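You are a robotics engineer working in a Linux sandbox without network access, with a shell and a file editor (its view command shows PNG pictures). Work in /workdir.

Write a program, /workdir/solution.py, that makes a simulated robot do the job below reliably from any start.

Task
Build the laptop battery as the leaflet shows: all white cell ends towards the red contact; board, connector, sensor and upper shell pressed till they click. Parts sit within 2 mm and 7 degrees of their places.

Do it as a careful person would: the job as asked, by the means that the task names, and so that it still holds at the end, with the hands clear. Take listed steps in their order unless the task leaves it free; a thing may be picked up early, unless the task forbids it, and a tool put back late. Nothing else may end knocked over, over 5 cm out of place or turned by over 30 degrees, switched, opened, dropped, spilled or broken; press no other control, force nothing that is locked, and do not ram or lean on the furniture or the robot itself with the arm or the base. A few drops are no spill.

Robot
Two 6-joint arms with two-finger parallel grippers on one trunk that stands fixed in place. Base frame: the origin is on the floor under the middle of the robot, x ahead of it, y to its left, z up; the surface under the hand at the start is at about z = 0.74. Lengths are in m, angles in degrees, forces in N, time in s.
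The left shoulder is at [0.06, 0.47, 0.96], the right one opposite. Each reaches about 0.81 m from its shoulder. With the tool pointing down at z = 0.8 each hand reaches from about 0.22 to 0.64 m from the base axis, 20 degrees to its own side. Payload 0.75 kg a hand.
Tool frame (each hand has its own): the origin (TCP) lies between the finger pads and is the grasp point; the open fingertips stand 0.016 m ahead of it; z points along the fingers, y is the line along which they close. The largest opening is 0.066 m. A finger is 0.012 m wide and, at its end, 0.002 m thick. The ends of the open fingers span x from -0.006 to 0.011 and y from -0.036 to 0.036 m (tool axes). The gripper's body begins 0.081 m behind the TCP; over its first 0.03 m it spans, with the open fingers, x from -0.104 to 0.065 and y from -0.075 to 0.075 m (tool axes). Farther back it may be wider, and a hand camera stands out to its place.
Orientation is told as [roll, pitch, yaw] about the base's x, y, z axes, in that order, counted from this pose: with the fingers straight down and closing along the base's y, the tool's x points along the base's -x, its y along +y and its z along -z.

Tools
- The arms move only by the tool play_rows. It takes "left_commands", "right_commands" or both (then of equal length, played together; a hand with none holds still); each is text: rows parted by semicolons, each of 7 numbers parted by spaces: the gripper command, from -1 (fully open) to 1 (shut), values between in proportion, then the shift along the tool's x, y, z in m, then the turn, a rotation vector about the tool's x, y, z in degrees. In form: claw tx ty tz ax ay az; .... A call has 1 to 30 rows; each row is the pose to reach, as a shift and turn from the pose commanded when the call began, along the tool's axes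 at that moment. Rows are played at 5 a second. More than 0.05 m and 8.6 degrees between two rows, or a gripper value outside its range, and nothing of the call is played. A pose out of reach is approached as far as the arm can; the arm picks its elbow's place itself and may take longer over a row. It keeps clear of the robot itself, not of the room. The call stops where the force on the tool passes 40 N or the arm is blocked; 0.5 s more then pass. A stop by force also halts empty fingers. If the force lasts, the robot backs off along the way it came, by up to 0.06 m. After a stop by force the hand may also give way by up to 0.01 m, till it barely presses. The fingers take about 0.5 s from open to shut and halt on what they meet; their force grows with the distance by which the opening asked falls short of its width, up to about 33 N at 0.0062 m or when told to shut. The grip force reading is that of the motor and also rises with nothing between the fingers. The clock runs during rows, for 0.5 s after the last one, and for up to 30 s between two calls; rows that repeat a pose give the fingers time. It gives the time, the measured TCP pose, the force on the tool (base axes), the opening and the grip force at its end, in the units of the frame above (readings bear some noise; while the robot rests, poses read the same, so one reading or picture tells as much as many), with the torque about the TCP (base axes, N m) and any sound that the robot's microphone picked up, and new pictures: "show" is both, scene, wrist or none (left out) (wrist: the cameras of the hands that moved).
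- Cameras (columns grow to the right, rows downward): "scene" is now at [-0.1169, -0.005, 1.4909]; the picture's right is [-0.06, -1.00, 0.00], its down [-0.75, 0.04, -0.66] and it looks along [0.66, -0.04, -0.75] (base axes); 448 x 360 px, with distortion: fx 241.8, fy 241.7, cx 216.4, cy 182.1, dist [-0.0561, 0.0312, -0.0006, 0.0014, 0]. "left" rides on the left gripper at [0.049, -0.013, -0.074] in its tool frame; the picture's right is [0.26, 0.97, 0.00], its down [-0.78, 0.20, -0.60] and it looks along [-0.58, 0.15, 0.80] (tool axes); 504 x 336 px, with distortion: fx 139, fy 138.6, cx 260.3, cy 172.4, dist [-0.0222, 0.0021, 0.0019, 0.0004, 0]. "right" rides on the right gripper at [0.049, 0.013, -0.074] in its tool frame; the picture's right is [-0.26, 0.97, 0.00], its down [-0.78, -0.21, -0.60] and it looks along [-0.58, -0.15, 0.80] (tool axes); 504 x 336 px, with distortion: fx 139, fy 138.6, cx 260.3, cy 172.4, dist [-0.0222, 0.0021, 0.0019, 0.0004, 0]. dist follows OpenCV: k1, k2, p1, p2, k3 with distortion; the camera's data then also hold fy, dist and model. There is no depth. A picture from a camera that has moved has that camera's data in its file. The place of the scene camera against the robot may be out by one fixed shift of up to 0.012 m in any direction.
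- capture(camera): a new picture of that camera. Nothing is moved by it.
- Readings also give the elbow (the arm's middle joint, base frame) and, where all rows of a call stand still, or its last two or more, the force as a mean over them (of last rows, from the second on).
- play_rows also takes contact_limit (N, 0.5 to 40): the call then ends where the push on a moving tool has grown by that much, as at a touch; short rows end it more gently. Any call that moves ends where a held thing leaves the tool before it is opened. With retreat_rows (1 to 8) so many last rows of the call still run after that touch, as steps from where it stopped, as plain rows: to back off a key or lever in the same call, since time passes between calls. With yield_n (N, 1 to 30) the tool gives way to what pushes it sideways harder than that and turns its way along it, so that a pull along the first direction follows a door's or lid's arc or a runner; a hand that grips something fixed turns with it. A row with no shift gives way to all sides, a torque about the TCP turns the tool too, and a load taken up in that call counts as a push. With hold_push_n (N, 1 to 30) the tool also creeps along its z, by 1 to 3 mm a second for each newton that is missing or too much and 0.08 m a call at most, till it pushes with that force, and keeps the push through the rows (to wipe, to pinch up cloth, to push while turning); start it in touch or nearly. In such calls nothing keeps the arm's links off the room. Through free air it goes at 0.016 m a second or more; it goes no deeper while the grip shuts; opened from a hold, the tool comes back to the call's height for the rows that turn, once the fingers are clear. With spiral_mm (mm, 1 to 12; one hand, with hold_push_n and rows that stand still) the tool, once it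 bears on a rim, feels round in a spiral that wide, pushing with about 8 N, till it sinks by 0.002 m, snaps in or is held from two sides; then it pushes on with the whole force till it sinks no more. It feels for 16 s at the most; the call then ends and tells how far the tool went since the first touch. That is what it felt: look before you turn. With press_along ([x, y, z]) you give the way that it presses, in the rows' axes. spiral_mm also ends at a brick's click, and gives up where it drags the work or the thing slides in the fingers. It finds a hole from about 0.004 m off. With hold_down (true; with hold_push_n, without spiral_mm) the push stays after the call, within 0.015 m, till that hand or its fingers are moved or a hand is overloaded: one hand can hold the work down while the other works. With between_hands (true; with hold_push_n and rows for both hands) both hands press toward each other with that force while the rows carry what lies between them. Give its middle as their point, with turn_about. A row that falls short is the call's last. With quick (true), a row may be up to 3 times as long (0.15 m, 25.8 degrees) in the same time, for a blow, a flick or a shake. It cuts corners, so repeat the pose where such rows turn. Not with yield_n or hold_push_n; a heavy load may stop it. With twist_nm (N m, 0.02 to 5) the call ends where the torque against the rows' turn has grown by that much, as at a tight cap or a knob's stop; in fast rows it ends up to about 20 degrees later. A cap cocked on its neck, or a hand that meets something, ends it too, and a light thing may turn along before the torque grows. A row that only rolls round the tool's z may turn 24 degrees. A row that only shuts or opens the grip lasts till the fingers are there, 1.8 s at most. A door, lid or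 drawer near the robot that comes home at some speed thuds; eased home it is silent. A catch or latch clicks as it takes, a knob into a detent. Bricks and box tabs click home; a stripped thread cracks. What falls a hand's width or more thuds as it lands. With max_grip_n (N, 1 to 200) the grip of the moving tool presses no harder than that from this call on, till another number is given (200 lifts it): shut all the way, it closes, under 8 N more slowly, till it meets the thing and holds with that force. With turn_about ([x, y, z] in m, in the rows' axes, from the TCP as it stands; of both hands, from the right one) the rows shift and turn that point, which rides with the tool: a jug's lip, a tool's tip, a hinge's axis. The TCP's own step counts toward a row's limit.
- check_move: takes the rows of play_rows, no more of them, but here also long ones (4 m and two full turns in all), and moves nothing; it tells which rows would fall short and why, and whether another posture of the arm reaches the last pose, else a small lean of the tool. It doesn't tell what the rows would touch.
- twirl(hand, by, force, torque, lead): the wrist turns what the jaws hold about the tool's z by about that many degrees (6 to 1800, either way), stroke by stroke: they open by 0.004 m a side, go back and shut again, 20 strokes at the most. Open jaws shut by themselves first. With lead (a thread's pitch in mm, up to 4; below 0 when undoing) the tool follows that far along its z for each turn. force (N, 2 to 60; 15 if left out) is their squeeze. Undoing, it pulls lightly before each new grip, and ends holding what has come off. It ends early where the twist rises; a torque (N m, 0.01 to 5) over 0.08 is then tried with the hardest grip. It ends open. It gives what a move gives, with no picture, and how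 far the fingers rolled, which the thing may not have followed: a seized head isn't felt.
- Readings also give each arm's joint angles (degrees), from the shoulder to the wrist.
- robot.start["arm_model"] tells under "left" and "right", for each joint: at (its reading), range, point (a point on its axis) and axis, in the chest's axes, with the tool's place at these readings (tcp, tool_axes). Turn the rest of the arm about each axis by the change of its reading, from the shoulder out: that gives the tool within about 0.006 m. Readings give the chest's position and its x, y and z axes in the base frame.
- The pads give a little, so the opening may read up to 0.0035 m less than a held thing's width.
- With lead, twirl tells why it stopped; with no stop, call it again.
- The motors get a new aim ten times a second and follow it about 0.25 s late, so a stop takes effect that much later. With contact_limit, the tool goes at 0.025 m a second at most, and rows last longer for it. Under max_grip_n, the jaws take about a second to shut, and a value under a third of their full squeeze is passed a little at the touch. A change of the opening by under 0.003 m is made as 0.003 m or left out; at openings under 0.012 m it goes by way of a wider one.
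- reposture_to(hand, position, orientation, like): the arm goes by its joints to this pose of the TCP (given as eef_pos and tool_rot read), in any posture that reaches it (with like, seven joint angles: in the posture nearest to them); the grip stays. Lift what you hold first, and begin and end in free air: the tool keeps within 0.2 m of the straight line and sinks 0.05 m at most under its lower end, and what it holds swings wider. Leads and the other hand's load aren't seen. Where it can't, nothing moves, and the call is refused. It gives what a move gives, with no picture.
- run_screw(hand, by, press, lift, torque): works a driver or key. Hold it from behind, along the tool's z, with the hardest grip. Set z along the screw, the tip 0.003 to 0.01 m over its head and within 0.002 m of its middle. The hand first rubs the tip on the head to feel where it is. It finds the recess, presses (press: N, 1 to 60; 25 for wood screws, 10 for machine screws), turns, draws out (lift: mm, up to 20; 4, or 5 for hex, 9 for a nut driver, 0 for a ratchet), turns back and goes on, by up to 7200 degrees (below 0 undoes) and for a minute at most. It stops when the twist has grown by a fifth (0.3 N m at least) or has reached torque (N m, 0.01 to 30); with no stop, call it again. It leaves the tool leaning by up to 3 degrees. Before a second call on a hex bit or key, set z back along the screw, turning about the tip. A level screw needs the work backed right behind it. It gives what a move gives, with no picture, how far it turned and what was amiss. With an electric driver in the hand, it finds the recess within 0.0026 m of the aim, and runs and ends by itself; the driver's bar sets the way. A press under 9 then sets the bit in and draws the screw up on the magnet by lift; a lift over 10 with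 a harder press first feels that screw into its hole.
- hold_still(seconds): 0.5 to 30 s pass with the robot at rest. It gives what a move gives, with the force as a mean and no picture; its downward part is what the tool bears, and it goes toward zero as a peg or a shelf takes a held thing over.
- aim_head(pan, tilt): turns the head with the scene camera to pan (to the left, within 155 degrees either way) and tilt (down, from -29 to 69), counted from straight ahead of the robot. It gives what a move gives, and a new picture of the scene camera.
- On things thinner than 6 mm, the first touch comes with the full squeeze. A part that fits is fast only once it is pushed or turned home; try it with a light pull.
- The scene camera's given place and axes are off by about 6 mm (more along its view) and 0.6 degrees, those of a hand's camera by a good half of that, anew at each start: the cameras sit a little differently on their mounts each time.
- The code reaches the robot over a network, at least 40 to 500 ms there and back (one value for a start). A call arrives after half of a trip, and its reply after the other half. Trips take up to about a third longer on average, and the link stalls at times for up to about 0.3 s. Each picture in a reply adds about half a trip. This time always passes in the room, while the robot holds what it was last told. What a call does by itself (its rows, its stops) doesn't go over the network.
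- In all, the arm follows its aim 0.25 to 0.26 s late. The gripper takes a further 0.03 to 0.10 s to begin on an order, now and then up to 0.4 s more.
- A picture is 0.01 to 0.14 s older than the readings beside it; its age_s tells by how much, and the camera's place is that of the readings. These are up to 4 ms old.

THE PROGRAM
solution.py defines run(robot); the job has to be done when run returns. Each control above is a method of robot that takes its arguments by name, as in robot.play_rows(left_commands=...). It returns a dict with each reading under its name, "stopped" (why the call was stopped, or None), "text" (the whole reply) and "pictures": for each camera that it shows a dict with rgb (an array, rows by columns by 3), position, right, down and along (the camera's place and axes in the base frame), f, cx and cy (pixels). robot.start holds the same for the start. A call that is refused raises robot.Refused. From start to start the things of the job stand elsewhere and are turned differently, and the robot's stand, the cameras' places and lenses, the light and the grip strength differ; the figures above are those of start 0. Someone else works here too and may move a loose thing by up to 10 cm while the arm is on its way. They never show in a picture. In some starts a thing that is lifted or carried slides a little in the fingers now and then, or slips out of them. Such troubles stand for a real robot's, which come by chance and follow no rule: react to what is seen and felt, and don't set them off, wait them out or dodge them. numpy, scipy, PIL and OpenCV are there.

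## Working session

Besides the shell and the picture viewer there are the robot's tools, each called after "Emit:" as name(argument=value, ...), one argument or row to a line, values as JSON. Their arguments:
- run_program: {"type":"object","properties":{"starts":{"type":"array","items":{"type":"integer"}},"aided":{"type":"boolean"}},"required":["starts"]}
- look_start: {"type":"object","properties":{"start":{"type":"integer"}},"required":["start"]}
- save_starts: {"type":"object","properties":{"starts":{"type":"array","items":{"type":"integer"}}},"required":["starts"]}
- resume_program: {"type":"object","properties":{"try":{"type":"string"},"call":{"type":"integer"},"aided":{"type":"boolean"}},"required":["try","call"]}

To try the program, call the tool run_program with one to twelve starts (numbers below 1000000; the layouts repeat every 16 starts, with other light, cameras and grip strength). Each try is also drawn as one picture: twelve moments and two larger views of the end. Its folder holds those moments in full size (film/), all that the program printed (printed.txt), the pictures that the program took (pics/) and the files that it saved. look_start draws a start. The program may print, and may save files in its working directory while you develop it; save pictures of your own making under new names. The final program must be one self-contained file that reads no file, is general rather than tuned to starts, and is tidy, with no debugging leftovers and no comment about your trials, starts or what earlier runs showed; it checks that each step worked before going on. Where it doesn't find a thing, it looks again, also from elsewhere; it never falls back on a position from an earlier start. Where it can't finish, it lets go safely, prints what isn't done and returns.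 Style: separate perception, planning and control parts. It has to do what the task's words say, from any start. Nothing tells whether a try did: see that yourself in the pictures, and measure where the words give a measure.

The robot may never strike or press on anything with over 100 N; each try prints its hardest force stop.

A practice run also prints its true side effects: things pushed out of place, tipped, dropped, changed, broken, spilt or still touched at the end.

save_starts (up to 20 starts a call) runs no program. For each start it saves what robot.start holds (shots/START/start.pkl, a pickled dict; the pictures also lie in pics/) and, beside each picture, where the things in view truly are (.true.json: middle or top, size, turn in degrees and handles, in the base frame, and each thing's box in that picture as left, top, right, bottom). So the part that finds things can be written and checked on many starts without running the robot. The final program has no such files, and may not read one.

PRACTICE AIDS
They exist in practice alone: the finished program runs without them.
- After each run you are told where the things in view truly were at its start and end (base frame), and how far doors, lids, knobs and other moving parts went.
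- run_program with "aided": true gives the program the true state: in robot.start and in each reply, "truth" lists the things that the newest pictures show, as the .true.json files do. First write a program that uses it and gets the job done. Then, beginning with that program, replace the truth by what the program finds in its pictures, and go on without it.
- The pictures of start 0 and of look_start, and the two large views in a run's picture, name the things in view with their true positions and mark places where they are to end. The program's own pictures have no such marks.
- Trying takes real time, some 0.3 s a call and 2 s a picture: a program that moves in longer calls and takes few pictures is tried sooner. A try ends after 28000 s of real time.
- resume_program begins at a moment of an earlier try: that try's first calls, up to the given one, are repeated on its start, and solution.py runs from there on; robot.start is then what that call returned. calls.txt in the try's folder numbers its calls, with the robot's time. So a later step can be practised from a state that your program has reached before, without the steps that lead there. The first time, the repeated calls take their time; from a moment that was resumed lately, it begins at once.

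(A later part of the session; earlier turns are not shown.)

View /workdir/v/a.png

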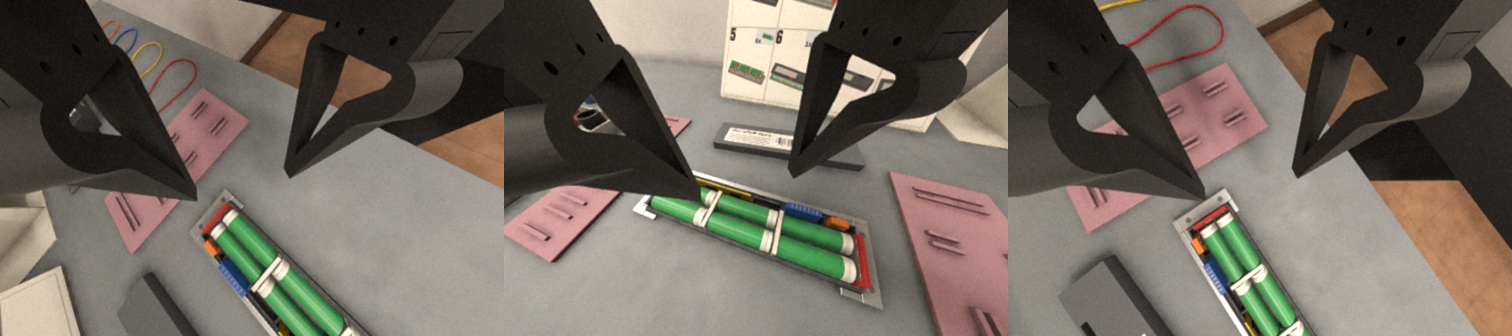

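```bash
cd /workdir && wc -l src/*.py && cat src/i_fit.py
```

```text
   178 src/a_geom.py
   178 src/b_models.py
   275 src/c_fit.py
   282 src/d_detect.py
   340 src/d_find.py
   144 src/e_kin.py
   473 src/f_plan.py
   150 src/g_arm.py
   266 src/h_handle.py
   269 src/i_fit.py
   138 src/j_job.py
  2693 total
# ======================================================================================
# Control: putting parts into the lower shell
# ======================================================================================

class Fitter(Handler):
    """The joints are too soft and sticky to hit a slot exactly. So one corner of a part goes in
    first, with room to spare, and is then pushed against the slot's end, which guides the rest."""

    SPARE = 2.5
    AIMS = (0, 0), (0, 1), (0.6, 0), (-0.6, 1.5), (0, 3), (1.2, 1), (-1.2, 1), (0, -1), (0.6, 2.5), (-0.6, 0)

    def check(self, part, view, carried=False):
        """See how the hand stands to the shell, and the part to the hand."""
        self.bench.register(view)
        self.watch(part, view, self.SLIPPED * (1 if carried else part.kind.plain))

    def snapped(self, part):
        return part.kind.catch > 0 and self.rig.ear.clicked

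    def put_in(self, part, place):
        kind = part.kind
        self.rig.make_way(part.holder)
        _, spin, entry = self.planner.entry(part, place)
        part.reframe(spin)
        try:
            if not (self.fold_on if kind is LID else self.lead_in)(part, entry):
                return
        except Trouble:
            if not self.snapped(part):
                raise
        view = self.let_go(part)
        if kind is not LID:
            part.lying = self.bench.seat(place) @ shift(0, 0, 1 + kind.catch / 2)
        if kind is CONNECTOR and not self.snapped(part):
            part.doubt()
        self.review(part, place, view)

    def carry(self, part, tool, slip):
        """Bring a part over the shell, and tell whether it is still held as it was."""
        planned = part.in_hand
        self.check(part, self.rig.travel(part.holder, tool, show=True), True)
        return np.less(distance(planned, part.in_hand), (slip, 8)).all()

    def lead_in(self, part, entry):
        """Bring a part into its slot and, if it is held near its middle, press it home.
        False if that has to be planned anew."""
        arm, kind = part.holder, part.kind

        def tool(*where, **how):
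            return entry.pose(*where, **how) @ inv(part.in_hand)

        if not self.carry(part, tool(kind.mouth + 20, 1, self.SPARE), 3):
            return False
        part.twins, part.evidence = part.twins[:1], part.evidence[:1]
        if kind in (CONNECTOR, SENSOR):
            self.feel_height(part, entry, tool)
        for across, back in self.AIMS:
            if self.lead_toe(part, entry, tool, across, self.SPARE + back) and self.lower_heel(part, entry, tool):
                arm.bear(entry.last @ inv(part.in_hand), 0.4 * entry.ahead, 3)
                note("level", entry.state(part.pose))  #dev
                if kind is CELL or self.work_down(part, entry, tool):
                    break
            if self.snapped(part):
                break
            self.draw_out(part, entry)
        else:
            self.planner.tried.append(arm.tool)
            raise Trouble("the %s does not find its slot" % kind.name)
        for room in 3.5, 5.0:
            if kind.catch and not self.snapped(part) and abs(part.grip) < 20:
                self.grip_higher(part, entry, room)
                self.press(part, arm, -self.bench.shell[:3, 0])
        return True

    def grip_higher(self, part, entry, room):
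        """Shift the fingers up on a part that stands in its slot, so that they stay clear of the rim as it goes home."""
        arm, tips = part.holder, apply(entry.seat @ inv(part.in_hand), finger_cloud(part.width))
        rise = TABLE_Z + RIM + room - tips[:, 2].min()
        note("rise %.1f" % rise)  #dev
        if rise > 1:
            arm.relax()
            part.released()
            arm.grip(part.width + 5)
            goal = shift(rise * Z) @ arm.tool
            arm.move(goal, free=False)
            arm.settle(goal, (1.5, 1.5, 0.7), tries=2, free=False)
            arm.grip(0, 5)
            note("regripped gap %.1f" % arm.gap, arm.miss(goal))  #dev
            part.grasped(arm, part.width)

    def feel_height(self, part, entry, tool):
        """Stand a part on the wall beside its slot, clear of the contacts: that tells how far out the hand's height is."""
        arm, wall = part.holder, RIM - FLOOR
        beside = dict(across=-4.2, back=3.0 * entry.end * (1 if part.kind is CONNECTOR else -1))
        self.check(part, arm.move(tool(wall + 6, **beside), 4, show=True))
        arm.settle(tool(wall + 3.5, **beside), 0.9)
        arm.move(tool(wall - 5, **beside), 2.5, free=False)
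        error = np.mean(entry.state(part.pose)[:2]) - wall
        note("felt", entry.state(part.pose), "error %.1f" % error)  #dev
        arm.relax()
        arm.move(shift(0, 0, 4) @ arm.tool, 2, free=False)
        if abs(error) < 3.8:
            entry.seat = shift(error * Z) @ entry.seat

    def draw_out(self, part, entry):
        """Lift a part straight off its slot. If the light shell is seen to come along, lower it and lift in another way."""
        arm, rise = part.holder, RIM - FLOOR + 2.5 - min(entry.state(part.pose)[:2])
        arm.relax()
        start = arm.tool
        for yaw in (0, 2, -2) if rise > 1.5 and part.kind is not CELL else ():
            lifted = about(shift(part.pose[:3, 3]), [0, 0, rise, 0, 0, yaw]) @ start
            if not self.bench.shell_lifted(arm.bear(lifted, 0.2 * entry.aside, 4, show=True)):
                break
            note("CAME ALONG", yaw)  #dev
            arm.move(start, 2, free=False)

    def lead_toe(self, part, entry, tool, across, back):
        """Dip the toe, and tell whether it has gone into the slot."""
        arm, top = part.holder, max(part.kind.mouth, RIM - FLOOR)
        self.check(part, arm.move(tool(top + 5, 1, back, across), 4, show=True))
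        tolerance = 1.2 - 0.6 * np.abs(entry.aside)
        arm.settle(tool(top + 3, 1, back, across), tolerance, part.in_hand @ entry.toe)
        note("hover", entry.state(part.pose))  #dev
        arm.move(tool(entry.deep - 0.4, 1, back, across), 2.5, free=False)
        note("dip", entry.state(part.pose), "wanted %.1f" % entry.deep)  #dev
        return entry.state(part.pose).toe < (entry.deep + top) / 2

    def lower_heel(self, part, entry, tool):
        """Push the toe against the slot's end and let the heel down, if need be swinging it from side to side;
        tell whether it may have gone in. A tall part is pushed less, or it would turn in the fingers."""
        arm, kind = part.holder, part.kind
        ease = min(1, 9 / kind.half[2])
        for force, swings in (0.8, [0]), (1.6, [0, 1, -1]), (2.6, [0, 2, -2]):
            arm.bear(tool(entry.deep - 0.4, 1), ease * force * (entry.ahead - 0.7 * Z), 3)
            state = entry.state(part.pose)
            note("slide", state)  #dev
            if state.back < -4 or entry.strayed(part.pose):
                return False
            for swing in swings if state.back < 1.2 or force > 2.5 else ():
                yaw = entry.end * np.degrees(swing / 2 / kind.half[1])
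                arm.bear(tool(entry.low, entry.slant, 0, swing / 2, yaw),
                         ease * force * (entry.ahead - Z) + 0.3 * swing * entry.aside)
                note("heel", entry.state(part.pose))  #dev
                if entry.state(part.pose).heel < kind.mouth - 1.2:
                    return True
        return kind.catch > 0 and not entry.strayed(part.pose)

    def work_down(self, part, entry, tool):
        """Rock a part under a light push till it is down, and tell whether it is."""
        arm, kind, height = part.holder, part.kind, np.inf
        enough = (kind.catch + kind.mouth) / 2 if kind.catch else 3.2
        for amount in 0, 1, 1.8, 2.5:
            for along, across in ((1, 1), (-1, -1), (1, -1), (-1, 1)) if amount else ():
                push = amount * (0.5 * along * entry.ahead + 0.3 * across * entry.aside)
                arm.bear(tool(0, yaw=along * across * amount * 15 / kind.half[1]), push - 2.5 * Z, rest=0)
            self.check(part, arm.bear(tool(0), -2.5 * Z, show=True))
            note("down", entry.state(part.pose))  #dev
            before, height = height, max(entry.state(part.pose)[:2])
            if height < kind.catch + 1.2 or before - 0.4 < height < enough or self.snapped(part):
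                break
        return height < enough and not entry.strayed(part.pose)

    def press(self, part, arm, inward):
        """Press down harder and harder till a part clicks. A slight slant keeps the shell from tipping."""
        start = arm.tool
        for force in range(6, 27 if part.kind.catch else 9, 2):
            arm.bear(start, force * (0.08 * inward - Z), 1)
            note("press", force, "reads %.0f" % arm.force, -arm.miss(start))  #dev
            if self.snapped(part) or arm.force > 33 or np.linalg.norm(arm.miss(start)) > 7:
                break

    def review(self, part, place, view):
        """See whether a part that has been let go sits in its place. A click is proof of that."""
        bench, spread = self.bench, part.kind.plain * np.array([1, 1, 3, 3, 3, 1.5])
        bench.register(view)
        if self.snapped(part):
            return bench.seat_part(part, place)
        if part.kind is LID:
            part.lying = bench.seat(place) @ shift(0, 0, 2)
            seen = bench.locate(part, self.rig.look_at_shell(), self.ROUGH)
        else:
            seen = bench.locate(part, [view], spread)
        for goal in () if seen else self.planner.closer_sights(view.arm, part.lying[:3, 3]):
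            view = self.rig.travel(view.arm, goal, show=True)
            bench.register(view)
            seen = seen or bench.locate(part, [view], 2 * spread)
        offset = bench.offset(part, place)
        note("review", part.kind.name, offset.ravel(), seen)  #dev
        if not seen:
            bench.lose(part)
            raise Trouble("the %s is not in its place" % part.kind.name)
        if not part.kind.catch and max(np.abs(offset[:, :2]).max(), offset[:, 2].max()) < 3:
            bench.seat_part(part, place)

    def is_started(self, part, place):
        """Whether a loose part is in its slot, but not home, and pressing on it may help."""
        offset = self.bench.offset(part, place)
        return part.presses < 3 and np.abs(offset[:, :2]).max() < 2.5 and offset[:, 2].max() < part.kind.mouth - 1.0

    def press_home(self, part, place):
        """Press on the higher half of a part that is in its slot."""
        bench, heights = self.bench, self.bench.offset(part, place)[:, 2]
        part.presses += 1
        view = self.press_on(part, min(0.5 * part.kind.half[1], 25 * part.presses) * np.clip(heights[1] - heights[0], -1, 1))
        part.lying = shift((bench.seat(place)[2, 3] - part.lying[2, 3]) / 2 * Z) @ part.lying
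        self.review(part, place, view)

    def press_on(self, part, along):
        """Press with the fingertips on top of a part, that far from its middle, and give a picture of it."""
        bench, across = self.bench, heading(part.lying[:3, 1]) - 90

        def point():
            return apply(part.lying, along * Y) + part.kind.half[2] * Z

        cost, arm, tool = self.planner.touch(part, [point() + 3 * Z], (across, across + 180))
        if np.isinf(cost):
            raise Trouble("the %s cannot be pressed" % part.kind.name)
        self.rig.make_way(arm)
        tool, arm.opening = shift(-point() - 3 * Z) @ tool, 36
        view = self.rig.travel(arm, drawn_back(shift(point()) @ tool, 25), show=True)
        bench.register(view)
        bench.locate(part, [view], self.NEAR / 2)
        arm.opening = 0
        self.touch(arm, shift(point()) @ tool)
        self.press(part, arm, -bench.shell[:3, 0])
        return self.lift_off(arm)

    def fold_on(self, lid, entry):
        """Hook a front corner of the upper shell over the lip, draw it up to the lip, and fold it down.
        It is pressed at once only if it is held near its middle. False if that has to be planned anew."""
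        arm, seat, end, central = lid.holder, entry.seat, 1 if lid.grip > 0 else -1, abs(lid.grip) < 62
        corners = LID.half * [(-1, end, -1), (-1, -end, -1), (1, end, -1), (1, -end, -1)]
        inward = seat[:3, 0] - end * seat[:3, 1]

        def tool(height, out=(0, 0), tilt=0.0, roll=0.0):
            tipped = about(shift(corners[0]), [0, 0, 0, -end * tilt, -roll, 0])
            return seat @ shift(-out[0], end * out[1], height) @ tipped @ inv(lid.in_hand)

        def state():
            return apply(inv(seat) @ lid.pose, corners) - corners

        if not self.carry(lid, tool(26, (65, 0)), 5):
            return False
        arm.move(tool(22), 15)
        arm.settle(tool(20, (0, 0), 0.7, 4), 1.0)
        arm.move(tool(6, (0.5, 0.5), 0.7, 4), 4)
        for count, out in enumerate([(1, 1), (1, 1), (2, 2), (0.3, 2), (2, 0.3)]):
            if count:
                arm.relax()
            arm.move(tool(4.5, out, 0.7, 4), 3, free=False)
            arm.settle(tool(4, out, 0.7, 4), 0.8)
            note("lid hover", state().ravel())  #dev
            arm.bear(tool(-1, out, 0.7, 4), -1.0 * Z, 3)
            note("lid corner", state().ravel())  #dev
            arm.bear(tool(0, (0, 0), 0.7, 4), 1.5 * inward - 1.5 * Z, 3)
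            note("lid drawn", state().ravel())  #dev
            arm.bear(tool(0, (0, 0), 0, 4), 1.5 * inward - 2 * Z, 2)
            note("lid edge", state().ravel())  #dev
            arm.bear(tool(0), 1.0 * inward - 3 * Z, 4)
            note("lid folded", state().ravel())  #dev
            self.check(lid, arm.bear(tool(0), -4 * Z, show=True))
            note("lid seen", state().ravel())  #dev
            level = state()[:, 2].max() < 5.5
            if central:
                self.press(lid, arm, 0 * X)
            note("lid pressed", state().ravel())  #dev
            if self.snapped(lid) or level and (count > 1 or not central):
                break
        return True
```

```bash
cd /workdir && cat src/j_job.py
```

```text
# ======================================================================================
# The job
# ======================================================================================

class Job:
    """Takes the steps of the leaflet in their order, each till its part is seen in place."""

    MOVES, SEARCHES, DEAR = 24, 4, 12.0

    def __init__(self, robot):
        self.rig = Rig(robot)
        self.bench, self.planner, self.hands = self.rig.bench, self.rig.planner, Fitter(self.rig)
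        self.steps = [(kind, place) for kind in KINDS for place in kind.places]

    def done(self, place):
        return any(part.place is place for part in self.bench.parts)

    def loose(self, kind):
        return [part for part in self.bench.parts if part.kind is kind and part.place is None]

    def fill(self, kind, place):
        searches = pulls = 0
        self.rig.ear.clicked = False
        for _ in range(self.MOVES):
            trace_move(self)  #dev
            try:
                parts = self.loose(kind)
                held = [part for part in parts if part.holder]
                started = [part for part in parts if not part.holder and self.hands.is_started(part, place)]
                if not parts:
                    searches += 1
                    if searches > self.SEARCHES:
                        return
                    self.rig.search(kind, searches > 1)
                elif started:
                    self.hands.press_home(started[0], place)
                else:
                    near = [part for part in parts if np.abs(self.bench.offset(part, place)).max() < 40]
                    plans = [(*self.planner.holds(part, place), part) for part in held or near or parts]
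                    cost, series, part = min(plans, key=lambda plan: plan[0])
                    note("plan", kind.name, "%.1f" % cost, series and [(g.arm.side, g.in_air) for g in series], part.pose[:3, 3])  #dev
                    awkward = (cost > self.DEAR or part.tries > 3 and kind not in CONTACTS) and kind is not CELL and not self.bench.in_shell(part)
                    if not held and (series is None or awkward and pulls < 3):
                        pulls += 1
                        self.hands.pull_nearer(part)
                    else:
                        self.advance(part, place, series)
            except Trouble as trouble:
                note("TROUBLE", trouble)  #dev
                self.recover()
            if self.done(place):
                return

    def advance(self, part, place, series):
        if not part.holder:
            self.hands.pick(part, series[0])
        elif series is None:
            self.hands.set_down(part)
        elif len(series) == 1:
            self.hands.put_in(part, place)
        elif series[1].in_air:
            self.hands.hand_over(part, *series[:2])
        else:
            self.hands.set_down(part, series[1])

    def recover(self):
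        """After trouble: notice what has been dropped, and get the hands clear of things, empty ones first."""
        for part in [part for part in self.bench.parts if part.holder and part.dropped]:
            self.bench.lose(part)
        holders = [part.holder for part in self.bench.parts]
        for arm in sorted(self.rig.arms, key=lambda arm: arm in holders):
            try:
                if arm in holders:
                    arm.move(shift(0, 0, 20) @ arm.tool, 5, free=False)
                elif distance(arm.tool, self.rig.parked(arm))[0] > 40:
                    arm.grip(min(arm.gap + 8, OPEN) if arm.gap > SHUT and arm.opening == 0 else arm.opening)
                    arm.move(drawn_back(arm.tool, 40), 8, free=False)
            except Trouble:
                pass

    def mend(self):
        """If a catch has been heard to let go, press again on the parts that have one, the nearest first."""
        ear, parts = self.rig.ear, [part for part in self.bench.parts if part.kind.catch and part.place is not None]
        spots = [(part, along) for part in parts for along in ((0, -30, 30) if part.kind is BOARD else (0,))]
        spots.sort(key=lambda spot: np.linalg.norm(apply(spot[0].lying, spot[1] * Y) - ear.popped_at))
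        for part, along in spots:
            if ear.caught < len(parts):
                note("MEND", part.kind.name, along)  #dev
                ear.clicked = False
                try:
                    self.hands.press_on(part, along)
                except Trouble:
                    self.recover()
                self.bench.seat_part(part, part.place)
        ear.caught = len(parts)

    def work(self):
        """Before the upper shell hides them, it is seen that all the parts are still in their places."""
        self.rig.get_ready()
        for _ in range(3):
            self.take_steps(self.steps[:-1])
            if self.bench.count_seated(self.rig.look_at_shell()):
                return self.take_steps(self.steps[-1:])
        raise Trouble("the parts do not stay in their places")

    def take_steps(self, steps):
        for kind, place in steps:
            if not self.done(place):
                trace_step(self, kind, place)  #dev
                self.fill(kind, place)
                if not self.done(place):
                    raise Trouble("the %s could not be fitted" % kind.name)
                self.mend()

    def clear_away(self):
        """Set down what is still held, and take the hands away."""
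        for _ in range(3):
            try:
                for part in [part for part in self.bench.parts if part.holder]:
                    self.hands.set_down(part)
                for arm in self.rig.arms:
                    self.rig.park(arm)
                return
            except Trouble:
                self.recover()


def run(robot):
    job = Job(robot)
    trace_start(job)  #dev
    try:
        job.work()
    except Trouble as trouble:
        print("Stopped: %s." % trouble)
    job.clear_away()
    left = [kind.name for kind, place in job.steps if not job.done(place)]
    print("Not done: %s." % ", ".join(left) if left else "The battery is built.")
    trace_end()  #dev
```

```bash
cd /workdir && cat src/h_handle.py
```

```text
# ======================================================================================
# Control: looking round, and handling parts
# ======================================================================================

class Rig:
    """Both arms and the bench, with the moves through free air and the looks at the table."""

    def __init__(self, robot):
        self.robot, self.bench, self.ear = robot, Bench(), Ear()
        self.arms = [Arm(robot, side, self.ear) for side in ("left", "right")]
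        self.arms[1].other, self.arms[0].other = self.arms
        self.planner = Planner(self.bench, self.arms)

    def travel(self, arm, goal, **how):
        return arm.run(self.planner.route(arm, goal), **how)

    @staticmethod
    def parked(arm):
        return pointing([300, 380 * arm.sign, 1000], -30 * arm.sign)

    def park(self, arm):
        if distance(arm.tool, self.parked(arm))[0] > 40:
            self.travel(arm, self.parked(arm))

    def make_way(self, arm):
        self.park(arm.other)

    def scene(self):
        return View(self.robot.capture(camera="scene")["pictures"]["scene"])

    def get_ready(self):
        """Find the lower shell, learn how the hands and their cameras truly sit, and find the parts."""
        bench = self.bench
        for arm in self.arms:
            self.park(arm)
        scene = self.scene()
        score, bench.shell = find_shell(scene)
        for pan in 0, 25, -25:
            if score < 0.6:
                scene = View(self.robot.aim_head(pan=pan, tilt=52)["pictures"]["scene"])
                score, bench.shell = find_shell(scene)
        if score < 0.6:
            raise Trouble("the lower shell is not to be seen")
        scene.rgb *= table_gain(scene, bench.shell)
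        views = []
        for arm in self.arms:
            wide = self.look_over(arm)
            arm.gain = np.median([table_gain(view, bench.shell) for view in wide], 0)
            for view in wide:
                view.rgb *= arm.gain
            views += wide + self.calibrate(arm)
            self.park(arm)
        bench.take_stock([view.arm.place(view) for view in views] + [scene], KINDS, True)

    def look_over(self, arm):
        spots = (320, 400), (480, 400), (470, 170), (320, 90)
        return [self.travel(arm, pointing([x, y * arm.sign, 950]), show=True) for x, y in spots]

    def calibrate(self, arm):
        views = []
        for seed in range(3):
            fresh = []
            for goal, opening in zip(self.planner.sights(arm, seed), (OPEN, OPEN, 36, OPEN, 36)):
                arm.opening = opening
                fresh.append(self.travel(arm, goal, show=True))
            calibrate_camera(arm, fresh[:4])
            views = fresh + views
            if self.bench.calibrate(arm, views) < 0.25:
                note("calibrated", arm.side, arm.calibration.x[:15])  #dev
                return views
        raise Trouble("the %s hand's camera does not make out the lower shell" % arm.side)

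    def search(self, kind, everywhere):
        """Look closely where a part was last seen and, if need be, over the whole table."""
        bench, views, spots = self.bench, [], self.bench.last_seen.get(kind, [])[:1]
        for arm in self.arms:
            goals = [goal for spot in spots for goal in self.planner.closer_sights(arm, spot)]
            if goals or everywhere or not spots:
                self.make_way(arm)
                arm.opening = OPEN
                views += [self.travel(arm, goal, show=True) for goal in goals]
                views += self.look_over(arm) if everywhere or not spots else []
                self.park(arm)
        scene = self.scene()
        scene.rgb *= table_gain(scene, bench.shell)
        bench.take_stock(views + [scene], [kind], not everywhere and not spots)

    def look_at_shell(self):
        """Pictures of the whole lower shell from close by."""
        arm, views = self.arms[0 if self.bench.shell[1, 3] > 0 else 1], []
        self.make_way(arm)
        arm.opening = OPEN
        for goal in self.planner.sights(arm, 0)[1:4]:
            views.append(self.travel(arm, goal, show=True))
            self.bench.register(views[-1])
        return views


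class Handler:
    """Picks parts up, passes them on and sets them down. A step ends early, with nothing amiss,
    where a closer look shows that it has to be planned anew."""

    ROUGH, NEAR = np.array([6, 6, 4, 5, 5, 7.0]), np.array([2, 2, 2, 1.5, 1.5, 2])
    SLIPPED = np.array([1.5, 0.3, 1.0, 2, 3.5, 1.2])

    def __init__(self, rig):
        self.rig, self.bench, self.planner = rig, rig.bench, rig.planner

    def watch(self, part, view, spread=SLIPPED):
        """See that a part is still in the hand, and how."""
        if part.dropped:
            raise Trouble("the %s has slipped out" % part.kind.name)
        self.bench.locate_held(part, view, spread)

    def sight(self, part, views, spread):
        if not self.bench.locate(part, views, spread):
            self.bench.lose(part)
            raise Trouble("the %s is not where it was seen" % part.kind.name)

    def close_on(self, part, grasp):
        """The last of the way to a part, and the grip."""
        arm, goal = grasp.arm, part.lying @ grasp.tool
        part.tries, part.shaky = part.tries + 1, True
        arm.settle(drawn_back(goal, 11), 1.0)
        arm.move(goal, 5, free=False)
        arm.settle(goal, 1.2, tries=2, free=False)
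        miss = arm.miss(goal)
        note("at the grasp", arm.side, miss)  #dev
        if np.linalg.norm(miss) > 4.5:
            arm.mishaps += [goal] if np.linalg.norm(miss) > 8 and not part.holder else []
            raise Trouble("the fingers do not get to the %s" % part.kind.name)
        if miss[2] < -0.8 and not part.holder:
            arm.relax()
        arm.grip(0, 5)
        note("gap %.1f of %.1f" % (arm.gap, grasp.width))  #dev
        if not max(0.45 * grasp.width, grasp.width - 4) < arm.gap < grasp.width + 0.5:
            raise Trouble("the fingers have not got the %s" % part.kind.name)
        part.grasped(arm, grasp.width)

    def look_for_pins(self, part, arm):
        """Look at the connector from the side till it is plain which edge has the pins."""
        for goal in self.planner.side_sights(arm, part):
            if part.undecided:
                arm.opening = OPEN
                self.sight(part, [self.rig.travel(arm, goal, show=True)], self.ROUGH)

    def come_to(self, part, grasp):
        """Bring the open fingers up to a part, and tell whether the grasp still fits it."""
        arm, planned = grasp.arm, part.lying
        if part.kind is CONNECTOR and part.undecided:
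            self.look_for_pins(part, arm)
            if distance(planned, part.lying)[1] > 25:
                return False
        arm.opening = max(spread_for(grasp.width), 30)
        views = [self.rig.travel(arm, drawn_back(part.lying @ grasp.tool, 45), show=True)]
        self.sight(part, views, self.ROUGH)
        tips = apply(part.lying @ grasp.tool, finger_cloud(arm.opening))
        for other in self.bench.parts:
            if other is not part and other.place is None and clearance(tips, [(other.kind.solid, other.lying)]) < 8:
                self.bench.locate(other, views, self.ROUGH / 2)
        if distance(planned, part.lying)[1] > 25 or np.isinf(
                self.planner.stand_cost(arm, part.lying @ grasp.tool[None], spread_for(grasp.width), part, 0.3)[0]):
            return False
        arm.opening, planned = spread_for(grasp.width), part.lying
        views.append(arm.move(drawn_back(planned @ grasp.tool, 15), 15, show=True))
        self.sight(part, views, self.NEAR)
        return distance(planned, part.lying)[1] < 25

    def pick(self, part, grasp):
        if part.tries > 4:
            self.bench.lose(part)
            raise Trouble("the %s cannot be picked up" % part.kind.name)
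        part.tries += 1
        self.planner.tried.append(part.lying @ grasp.tool)
        self.rig.make_way(grasp.arm)
        if self.come_to(part, grasp):
            self.close_on(part, grasp)
        self.planner.tried.pop()
        if part.holder:
            self.watch(part, grasp.arm.move(shift(0, 0, 24) @ grasp.arm.tool, 8, show=True))

    def hand_over(self, part, giving, taking):
        giver, taker, planned = giving.arm, taking.arm, part.in_hand
        self.rig.park(taker)
        self.watch(part, self.rig.travel(giver, self.planner.meeting(giving, taking) @ giving.tool, show=True))
        if np.greater(distance(planned, part.in_hand), (3, 8)).any():
            return
        part.lying, taker.opening = part.pose, max(spread_for(taking.width), 30)
        self.rig.travel(taker, drawn_back(part.lying @ taking.tool, 70))
        views = []
        for way, spread in (38, [2.5, 3, 1, 1.5, 1.5, 1.5]), (13, [1.5, 1.5, 0.6, 1.2, 1.2, 1.2]):
            views.append(taker.move(drawn_back(part.lying @ taking.tool, way), 15, show=True))
            self.bench.locate_offered(part, views, spread)
            if distance(planned, part.in_hand)[1] > 45:
                return taker.move(drawn_back(taker.tool, 60))
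            taker.opening = spread_for(taking.width)
        part.regrasps += 1
        self.close_on(part, taking)
        giver.grip(spread_for(giving.width))
        giver.move(drawn_back(giver.tool, 55), 12)
        self.rig.park(giver)
        self.watch(part, taker.grip(0, 0, show=True))

    def let_go(self, part):
        """Ease off without lifting, open the fingers, draw them off and see where the part stays."""
        arm = part.holder
        if part.kind is CELL:
            arm.relax()
        else:
            arm.bear(arm.tool, -1.5 * Z, 1)
        part.released()
        arm.grip(loosened(part.kind, part.width))
        arm.move(drawn_back(arm.tool, 12), 4, free=False)
        arm.opening = max(arm.opening, 30)
        return arm.move(drawn_back(arm.tool, 16), 8, show=True)

    def set_down(self, part, taking=None):
        arm = part.holder
        spot = self.planner.stopover(part, Grasp(arm, inv(part.in_hand), part.width), taking)[1]
        if spot is None:
            raise Trouble("there is no room for the %s" % part.kind.name)
        self.rig.make_way(arm)
        self.watch(part, self.rig.travel(arm, shift(0, 0, 22) @ spot @ inv(part.in_hand), show=True))
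        spot = min((spot @ twin for twin in part.kind.twins), key=lambda T: distance(T, part.pose)[1])
        arm.move(shift(0, 0, 4) @ spot @ inv(part.in_hand), 8)
        arm.bear(spot @ inv(part.in_hand), -2.5 * Z, 4)
        part.regrasps += 1
        self.sight(part, [self.let_go(part)], self.NEAR)

    def touch(self, arm, tool):
        """Bring shut fingertips down on something, and give the pose in which they bear on it."""
        arm.settle(shift(0, 0, 7) @ tool, 1.0)
        for depth in 1.5, 4, 7:
            arm.move(shift(0, 0, -depth) @ tool, 3, free=False)
            if arm.miss(shift(0, 0, -depth) @ tool)[2] < -1.2:
                break
        return arm.tool

    def lift_off(self, arm):
        arm.relax()
        arm.move(shift(0, 0, 14) @ arm.tool, 5, free=False)
        arm.opening = 36
        return arm.move(drawn_back(arm.tool, 20), 10, show=True)

    def pull_nearer(self, part):
        """Hook the fingertips behind a part that is too far away to be gripped, and draw it nearer."""
        plan = self.planner.pull(part)
        if not plan:
            self.bench.lose(part)
            raise Trouble("the %s is out of reach" % part.kind.name)
        arm, tool, way, moved = plan
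        note("pull", arm.side, tool[:3, 3], tool[:3, 2], way)  #dev
        self.rig.make_way(arm)
        planned, arm.opening = part.lying, 36
        self.sight(part, [self.rig.travel(arm, drawn_back(shift(0, 0, 12) @ tool, 35), show=True)], self.ROUGH)
        if np.greater(distance(planned, part.lying), (8, 10)).any():
            return
        tool, arm.opening = part.lying @ inv(planned) @ tool, 0
        arm.move(shift(0, 0, 12) @ tool, 12)
        arm.settle(shift(0, 0, 9) @ tool, 1.5)
        arm.move(shift(0, 0, -3) @ tool, 3, free=False)
        arm.bear(shift(way - 4 * Z) @ tool, unit(way) - 0.5 * Z, 18)
        note("pulled", arm.miss(shift(way) @ tool))  #dev
        part.lying, part.tries = moved, 0
        arm.move(shift(-4 * unit(way)) @ arm.tool, 2, free=False)
        self.sight(part, [self.lift_off(arm)], 1.5 * self.ROUGH)
```

```bash
cd /workdir && cat src/d_find.py
```

```text
# ======================================================================================
# Perception: what is known of the things on the table
# ======================================================================================

class Part:
    """One part: loose, held by an arm, or seated in the lower shell."""

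    def __init__(self, kind, T):
        self.kind, self.lying = kind, T
        self.holder = self.in_hand = self.width = None
        self.place, self.confirmed, self.shaky = None, False, False
        self.tries = self.regrasps = self.presses = 0
        self.doubt()

    def doubt(self):
        """Leave it open which way round it is."""
        self.twins, self.evidence = self.kind.twins, np.zeros(len(self.kind.twins))

    @property
    def undecided(self):
        return len(self.twins) > 1 and np.ptp(self.evidence) < 6

    @property
    def pose(self):
        return self.holder.tool @ self.in_hand if self.holder else self.lying

    @property
    def grip(self):
        """How far along it from its middle it is held."""
        return (inv(self.in_hand) @ TIP)[1, 3]

    def levelled(self):
        """Its pose if it lies flat."""
        T = self.lying
        if self.kind is CELL:
            turned = swing(T[:3, 1], unit(T[:3, 1] * (1, 1, 0)))
        else:
            up = T[:3, np.abs(T[2, :3]).argmax()]
            turned = swing(up * np.sign(up[2]), Z)
        return about(shift(T[:3, 3]), to_vector(turned)) @ T

    def at_rest(self):
        """Its pose, no deeper in the table than a hand may be out; contacts and the upper shell never lie askew."""
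        kind, T = self.kind, self.levelled() if self.kind in (*CONTACTS, LID) else self.lying
        low = T[2, 3] - (kind.half[0] if kind is CELL else kind.half[np.abs(T[2, :3]).argmax()])
        return shift(max(TABLE_Z - 1.3 - low, 0) * Z) @ T

    def toppled(self):
        """How it would lie after falling to either side, if it stands on a narrow side."""
        T, half = self.at_rest(), self.kind.half
        if self.kind in (CELL, LID) or abs(T[2, 0]) > 0.5:
            return []
        height, across = self.kind.height(T), unit(T[:3, 0] * (1, 1, 0))
        foot = shift(T[:3, 3] - height * Z)
        return [about(foot @ shift(k * half[0] * across), np.r_[0, 0, 0, 90 * k * np.cross(Z, across)]) @ T for k in (-1, 1)]

    def reframe(self, spin):
        """Give the part other axes, as one of its symmetries allows."""
        self.lying = self.lying @ spin
        if self.holder:
            self.in_hand = self.in_hand @ spin

    def grasped(self, arm, width):
        """The shutting fingers bring the part in line with themselves."""
        T = inv(arm.tool) @ self.lying
        axes = T[:3, :3]
        if self.kind is CELL:
            across = unit(Y - axes[:, 1] * axes[1, 1])
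        else:
            across = axes[:, np.abs(axes[1]).argmax()]
        T = about(shift(T[:3, 3]), to_vector(swing(across * np.sign(across[1]), Y))) @ T
        T[1, 3] = 0
        self.holder, self.in_hand, self.width, self.confirmed = arm, T, width, True
        self.tries = self.presses = 0

    def released(self):
        self.lying, self.holder, self.shaky = self.pose, None, True

    @property
    def dropped(self):
        return self.holder.gap < (SHUT if self.kind is BOARD else 0.45 * self.width)


class Sighting(collections.namedtuple("Sighting", "kind pose share agreement twins evidence")):
    """A fitted pose, how well tones and edges bear it out, and which other ways round the part may be."""

    @property
    def seen(self):
        if self.kind is LID:
            return self.agreement > 0.3
        if self.kind is BRIDGE:
            return self.share + 6 * self.agreement > 1.9
        return self.share > 0.15 or self.share > -0.3 and self.agreement > 0.15

    @property
    def score(self):
        return self.share + 2 * self.agreement


def calibrate_camera(arm, views):
    """Find how the camera truly sits on the hand, from the fingers in its pictures."""
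    def sight(view):
        return view, lambda x: fingers(view.pose @ inv(arm.mount @ from_vector(x)), view.gap), ()

    fit = Fit([sight(view) for view in views], [3, 3, 9, 0.35, 0.35, 0.35]).search().search((1.6, 0.8), 300).refine()
    trace_fit("mount " + arm.side, fit)  #dev
    arm.mount = arm.mount @ from_vector(fit.x)


class Bench:
    """The lower shell in its nest, which all positions are told against, the parts and the rest."""

    def __init__(self):
        self.shell, self.play, self.clutter = None, np.zeros(3), None
        self.parts, self.decoys, self.last_seen = [], [], {}

    def seat(self, place):
        return self.shell @ place

    def seat_part(self, part, place):
        part.place, part.lying = place, self.seat(place)

    def nest(self, play):
        return self.shell @ from_vector([play[0], play[1], 0, 0, 0, play[2]])

    @property
    def fixture(self):
        return [(SHELL, self.shell), (NEST, self.nest(self.play))]

    def in_shell(self, part):
        return (np.abs(apply(inv(self.shell), part.pose[:3, 3])[:2]) < (36, 125)).all()

    def flat_pose(self, part):
        """How a part lies if it lies flat on the table or a rest; None where the ground is uneven."""
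        T, cloud, clutter = part.levelled(), part.kind.cloud, self.clutter
        if self.in_shell(part) or clearance(apply(T, cloud), self.fixture) < 0:
            return None
        on_table = clutter.at(clutter.ground, apply(T, cloud)).max() < TABLE_Z + 2.5
        on_rest = clutter.at(clutter.ground, apply(T, 0.4 * cloud)).min() > TABLE_Z + 5
        T[2, 3] = TABLE_Z + REST_HEIGHT * on_rest + part.kind.height(T)
        return T if on_table or on_rest else None

    def solids(self, but=None):
        """What stands in the way of a hand; the shell is told in full for a part that lies in it."""
        fine = but and not but.holder and self.in_shell(but)
        shell = self.fixture if fine else [(SHELL_SOLID, self.shell)]
        return shell + [(TRUNK, UPRIGHT)] + [(part.kind.solid, part.lying) for part in self.parts
                                             if part is not but and not part.holder]

    def around(self, view, but=None):
        """The bodies that may hide something in a hand's picture, or lie behind it."""
        return view.hand + [(part.kind.shape, part.pose) for part in self.parts if part is not but]

    def liking(self, kind, laid_out, points, on_rest):
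        """How likely a part is at some points: near the shell, near where it was, and contacts on their rest."""
        def beyond(spot, radius):
            return (np.linalg.norm((points - spot)[..., :2], axis=-1) - radius).clip(0) / 200

        lost = [beyond(spot, 120).clip(max=0.3) for spot in self.last_seen.get(kind, [])]
        return 0.4 * on_rest * (laid_out and kind in CONTACTS) - beyond(self.shell[:3, 3], 370) - (np.min(lost, 0) if lost else 0)

    def take_stock(self, views, kinds, laid_out):
        """Find the parts that are missing in the list, as they are laid out or as they may have fallen.
        Things that have been mistaken for one count less."""
        listed = [(part.kind.shape, part.pose) for part in self.parts]
        if laid_out:
            survey = Survey(views, listed + [(SHELL_SOLID, self.shell)])
        else:
            survey = Survey(views, [], listed + self.fixture) if LID in kinds else Survey(views, listed, self.fixture)
        for kind in kinds:
            missing, liking = len(kind.places) - len(self.of_kind(kind)), functools.partial(self.liking, kind, laid_out)
            found = [(score - 0.2 * sum(k is kind and distance(T, D)[0] < 15 for k, D in self.decoys), T)
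                     for mark in kind.marks[:1 if laid_out else 2] if missing
                     for score, T in survey.find(kind, mark, missing + 5, liking)]
            found.sort(key=lambda one: -one[0])
            note("found", kind.name, [(round(s, 2), *T[:3, 3].round()) for s, T in found[:missing + 4]])  #dev
            for score, T in found:
                taken = [one for one in self.parts if one.kind is kind or one.confirmed and {kind, one.kind} < {*CONTACTS}]
                if (score > 0.1 and len(self.of_kind(kind)) < len(kind.places)
                        and all(distance(T, one.pose)[0] > 14 for one in taken)):
                    self.parts.append(Part(kind, T))
                    self.parts[-1].confirmed, self.parts[-1].shaky = score > 0.75, not laid_out
        self.clutter = self.clutter or survey.clutter(self.solids())

    def count_seated(self, views):
        """Strike off the parts whose colour is not seen in their places, and tell whether all are there."""
        survey, count = Survey(views, []), len(self.parts)
        for part in [part for part in self.parts if part.place is not None and part.kind not in CONTACTS]:
            half = part.kind.half
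            top = apply(part.lying, level(np.linspace(-3, 3, 7), np.linspace(-0.6, 0.6, 9) * half[1], half[2] - 1))
            shown = survey.plan(part.kind.marks[0].colour, top).mean(1).max()
            note("inspect", part.kind.name, "%.2f" % shown)  #dev
            if shown < 0.1:
                self.lose(part)
        return len(self.parts) == count

    def of_kind(self, kind):
        return [part for part in self.parts if part.kind is kind]

    def calibrate(self, arm, views):
        """Calibrate an arm afresh by its pictures of the shell, the plainest first; give the share that do not fit."""
        arm.calibration, missed = Calibration(arm.chain), views
        for wide, least in (True, 0.33), (True, 0.3), (True, 0.25), (False, 0.2):
            missed = [view for view in missed if not self.register(view, wide, least)]
        return len(missed) / len(views)

    def fit_shell(self, view, wide=False):
        """Fit the shell and its nest to a hand's picture; the first six numbers tell how far out the arm is."""
        tool, doubt = view.arm.place(view).tool, view.arm.calibration.doubt()

        def place(x):
            back = about(tool, -doubt @ x[:6])
            return [(SHELL, back @ self.shell), (NEST, back @ self.nest(self.play + x[6:]))]

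        fit = Fit([(view, place, self.around(view))], [1] * 6 + [0.3, 0.3, 0.1], reach=330.0 if wide else 240.0)
        if wide:
            fit.search((6.0, 3.0, 1.6), 4000)
        fit.search((1.6, 0.8), 300).refine()
        trace_fit("shell " + view.arm.side, fit)  #dev
        return fit

    def shell_lifted(self, view):
        return np.linalg.norm(self.fit_shell(view).x[:6]) > 3.3

    def register(self, view, wide=False, least=0.2):
        """Correct an arm's calibration by the shell in one of its pictures, and tell whether that fits well enough."""
        arm, fit = view.arm, self.fit_shell(view, wide)
        if fit.agreement < least or fit.length < 300:
            return False
        doubt = arm.calibration.doubt()
        found = np.linalg.solve(doubt, to_vector(inv(from_vector(-doubt @ fit.x[:6]))))
        floor = np.linalg.inv(doubt) * 0.05
        covariance = np.linalg.inv(np.eye(6) + np.linalg.inv(4 * fit.covariance[:6, :6] + floor @ floor.T))
        arm.calibration.learn(found, covariance)
        self.play = (self.play + fit.x[6:]).clip(-1.5, 1.5)
        arm.place(view)
        return True

    def follow(self, part, views, spread, bodies, tag):
        """Fit bodies(x, twin), of which the first is the part, and weigh which way round it is."""
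        def fitted(twin, x=None):
            sights = [(view, lambda x: bodies(x, twin), self.around(view, part) + self.fixture)
                      for view in views]
            fit = Fit(sights, spread, x)
            (fit.search(swarm=600) if x is None else fit).refine()
            body, *beside = bodies(fit.x, twin)
            evidence, share = likeness(views[-1], body, beside + sights[-1][2], 0.7) or (0.0, 0.0)
            if part.kind is CONNECTOR:
                evidence = pins_seen(views[-1], body[1], beside + sights[-1][2])
            elif part.kind is LID:
                evidence = window_seen(views[-1], body[1], beside + sights[-1][2])
            elif part.kind is CELL:
                evidence = 600 * fit.agreement + 120 * share
            return fit, body[1], evidence, share

        fits = [fitted(UPRIGHT)]
        fits += [fitted(twin, None if part.kind is CELL else fits[0][0].x) for twin in part.twins[1:]]
        evidence = part.evidence + [evidence for _, _, evidence, _ in fits]
        order = np.argsort(-evidence, kind="stable")
        order = order[evidence[order] > evidence.max() - 150]
        fit, T, _, share = fits[order[0]]
        trace_fit("%s %s" % (tag, part.kind.name), fit, "share %.2f" % share, evidence - evidence.max())  #dev
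        found = Sighting(part.kind, T, share, fit.agreement, inv(part.twins[order[0]]) @ part.twins[order], evidence[order])
        trace_case(self, part, views, spread, bodies, tag, T, found.seen)  #dev
        return found

    def locate(self, part, views, spread):
        """Fit a part that lies free to pictures of it, and tell whether it is there. Most likely it lies flat.
        It may have fallen over, and a long one may have been pushed along its length."""
        kind, outside, rough = part.kind, not self.in_shell(part), spread[0] > 5
        if kind is MINUS and outside:
            views = [without_rests(view) for view in views]
        if kind is LID or kind in CONTACTS and outside:
            spread = np.minimum(spread, (20, 20, 2.5, 1, 1 if outside else 4, 20))

        def fitted(start, spread):
            return self.follow(part, views, spread, lambda x, twin: [
                (kind.shape, about(shift(start[:3, 3]), x) @ start @ twin)], "lying")

        start, flat = part.at_rest(), self.flat_pose(part)
        found = fitted(start, spread)
        if flat is not None:
            start, spread = flat, np.minimum(spread, (20, 20, 1.2, 1, 1, 20))
            level = fitted(start, spread)
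            found = level if level.score > found.score - 0.2 else found
        if found.score < 1.7 and kind.half[1] > 30 and rough and (kind is LID or outside):
            step, count = min(0.4 * kind.half[1], 25), 3 if kind is LID else 2
            pushed = max((fitted(start @ shift(0, k * step, 0), spread) for k in range(-count, count + 1) if k),
                         key=lambda sighting: sighting.score)
            found = pushed if pushed.score > found.score + 0.2 and pushed.agreement > found.agreement else found
        for start in part.toppled() if outside and (part.shaky or rough) else ():
            fallen = fitted(start, (6, 6, 3, 1, 1, 10))
            if fallen.share > 0.3 and fallen.agreement > found.agreement and fallen.score > found.score + 0.1:
                found = fallen
        seen = found.seen and (part.confirmed or found.score > min(1.5 * part.kind.plain, 0.6))
        if seen:
            part.lying, part.twins, part.evidence, part.shaky = found.pose, found.twins, found.evidence, False
            part.lying = part.lying if self.in_shell(part) else part.at_rest()
            part.confirmed |= found.score > 1
        return seen

    def locate_held(self, part, view, spread):
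        """Fit the way in which a part sits in the fingers; the spread is told at their tips."""
        def bodies(x, twin):
            return [(part.kind.shape, view.tool @ about(TIP, x) @ part.in_hand @ twin)]

        found = self.follow(part, [view], spread, bodies, "held")
        part.in_hand, part.twins, part.evidence = inv(view.tool) @ found.pose, found.twins, found.evidence

    def locate_offered(self, part, views, spread):
        """Where the taking arm, by its own calibration, sees a part that the other hand holds;
        the spread is told along the taker's axes. A thin part seen edge-on fits in several places side by side."""
        start, axes = part.lying, views[-1].tool[:3, :3]

        def fitted(aside):
            def bodies(x, twin):
                T = shift(aside * axes[:, 1]) @ about(pose(axes, start[:3, 3]), x[:6]) @ start
                held = inv(about(TIP, x[6:]) @ part.in_hand)
                return [(part.kind.shape, T @ twin)] + fingers(T @ held, part.holder.gap + 1)

            return self.follow(part, views, np.r_[spread, 0.7, 0.3, 0.7, 2, 2, 1], bodies, "offered")

        found = max(map(fitted, (0, -3, 3) if part.kind is BOARD else (0,)), key=lambda sighting: sighting.score)
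        part.lying, part.twins, part.evidence = found.pose, found.twins, found.evidence
        part.in_hand = part.in_hand @ min(part.kind.twins, key=lambda twin: distance(start @ twin, part.lying)[1])

    def lose(self, part):
        """Strike a part from the list: it is not where or what it was thought to be."""
        if part.holder or part.confirmed:
            self.last_seen.setdefault(part.kind, []).insert(0, part.pose[:3, 3])
        self.decoys += [] if part.holder else [(part.kind, part.lying)]
        self.parts.remove(part)
        part.holder = None

    def offset(self, part, place):
        """How far the ends of a part are from where they belong: aside, along and up."""
        seat = self.seat(place)
        ends = np.outer((-1, 1), part.kind.half[1] * Y)
        offsets = [apply(inv(seat) @ part.pose @ spin, ends) - ends for spin in part.kind.alike[:2]]
        return min(offsets, key=np.linalg.norm)
```

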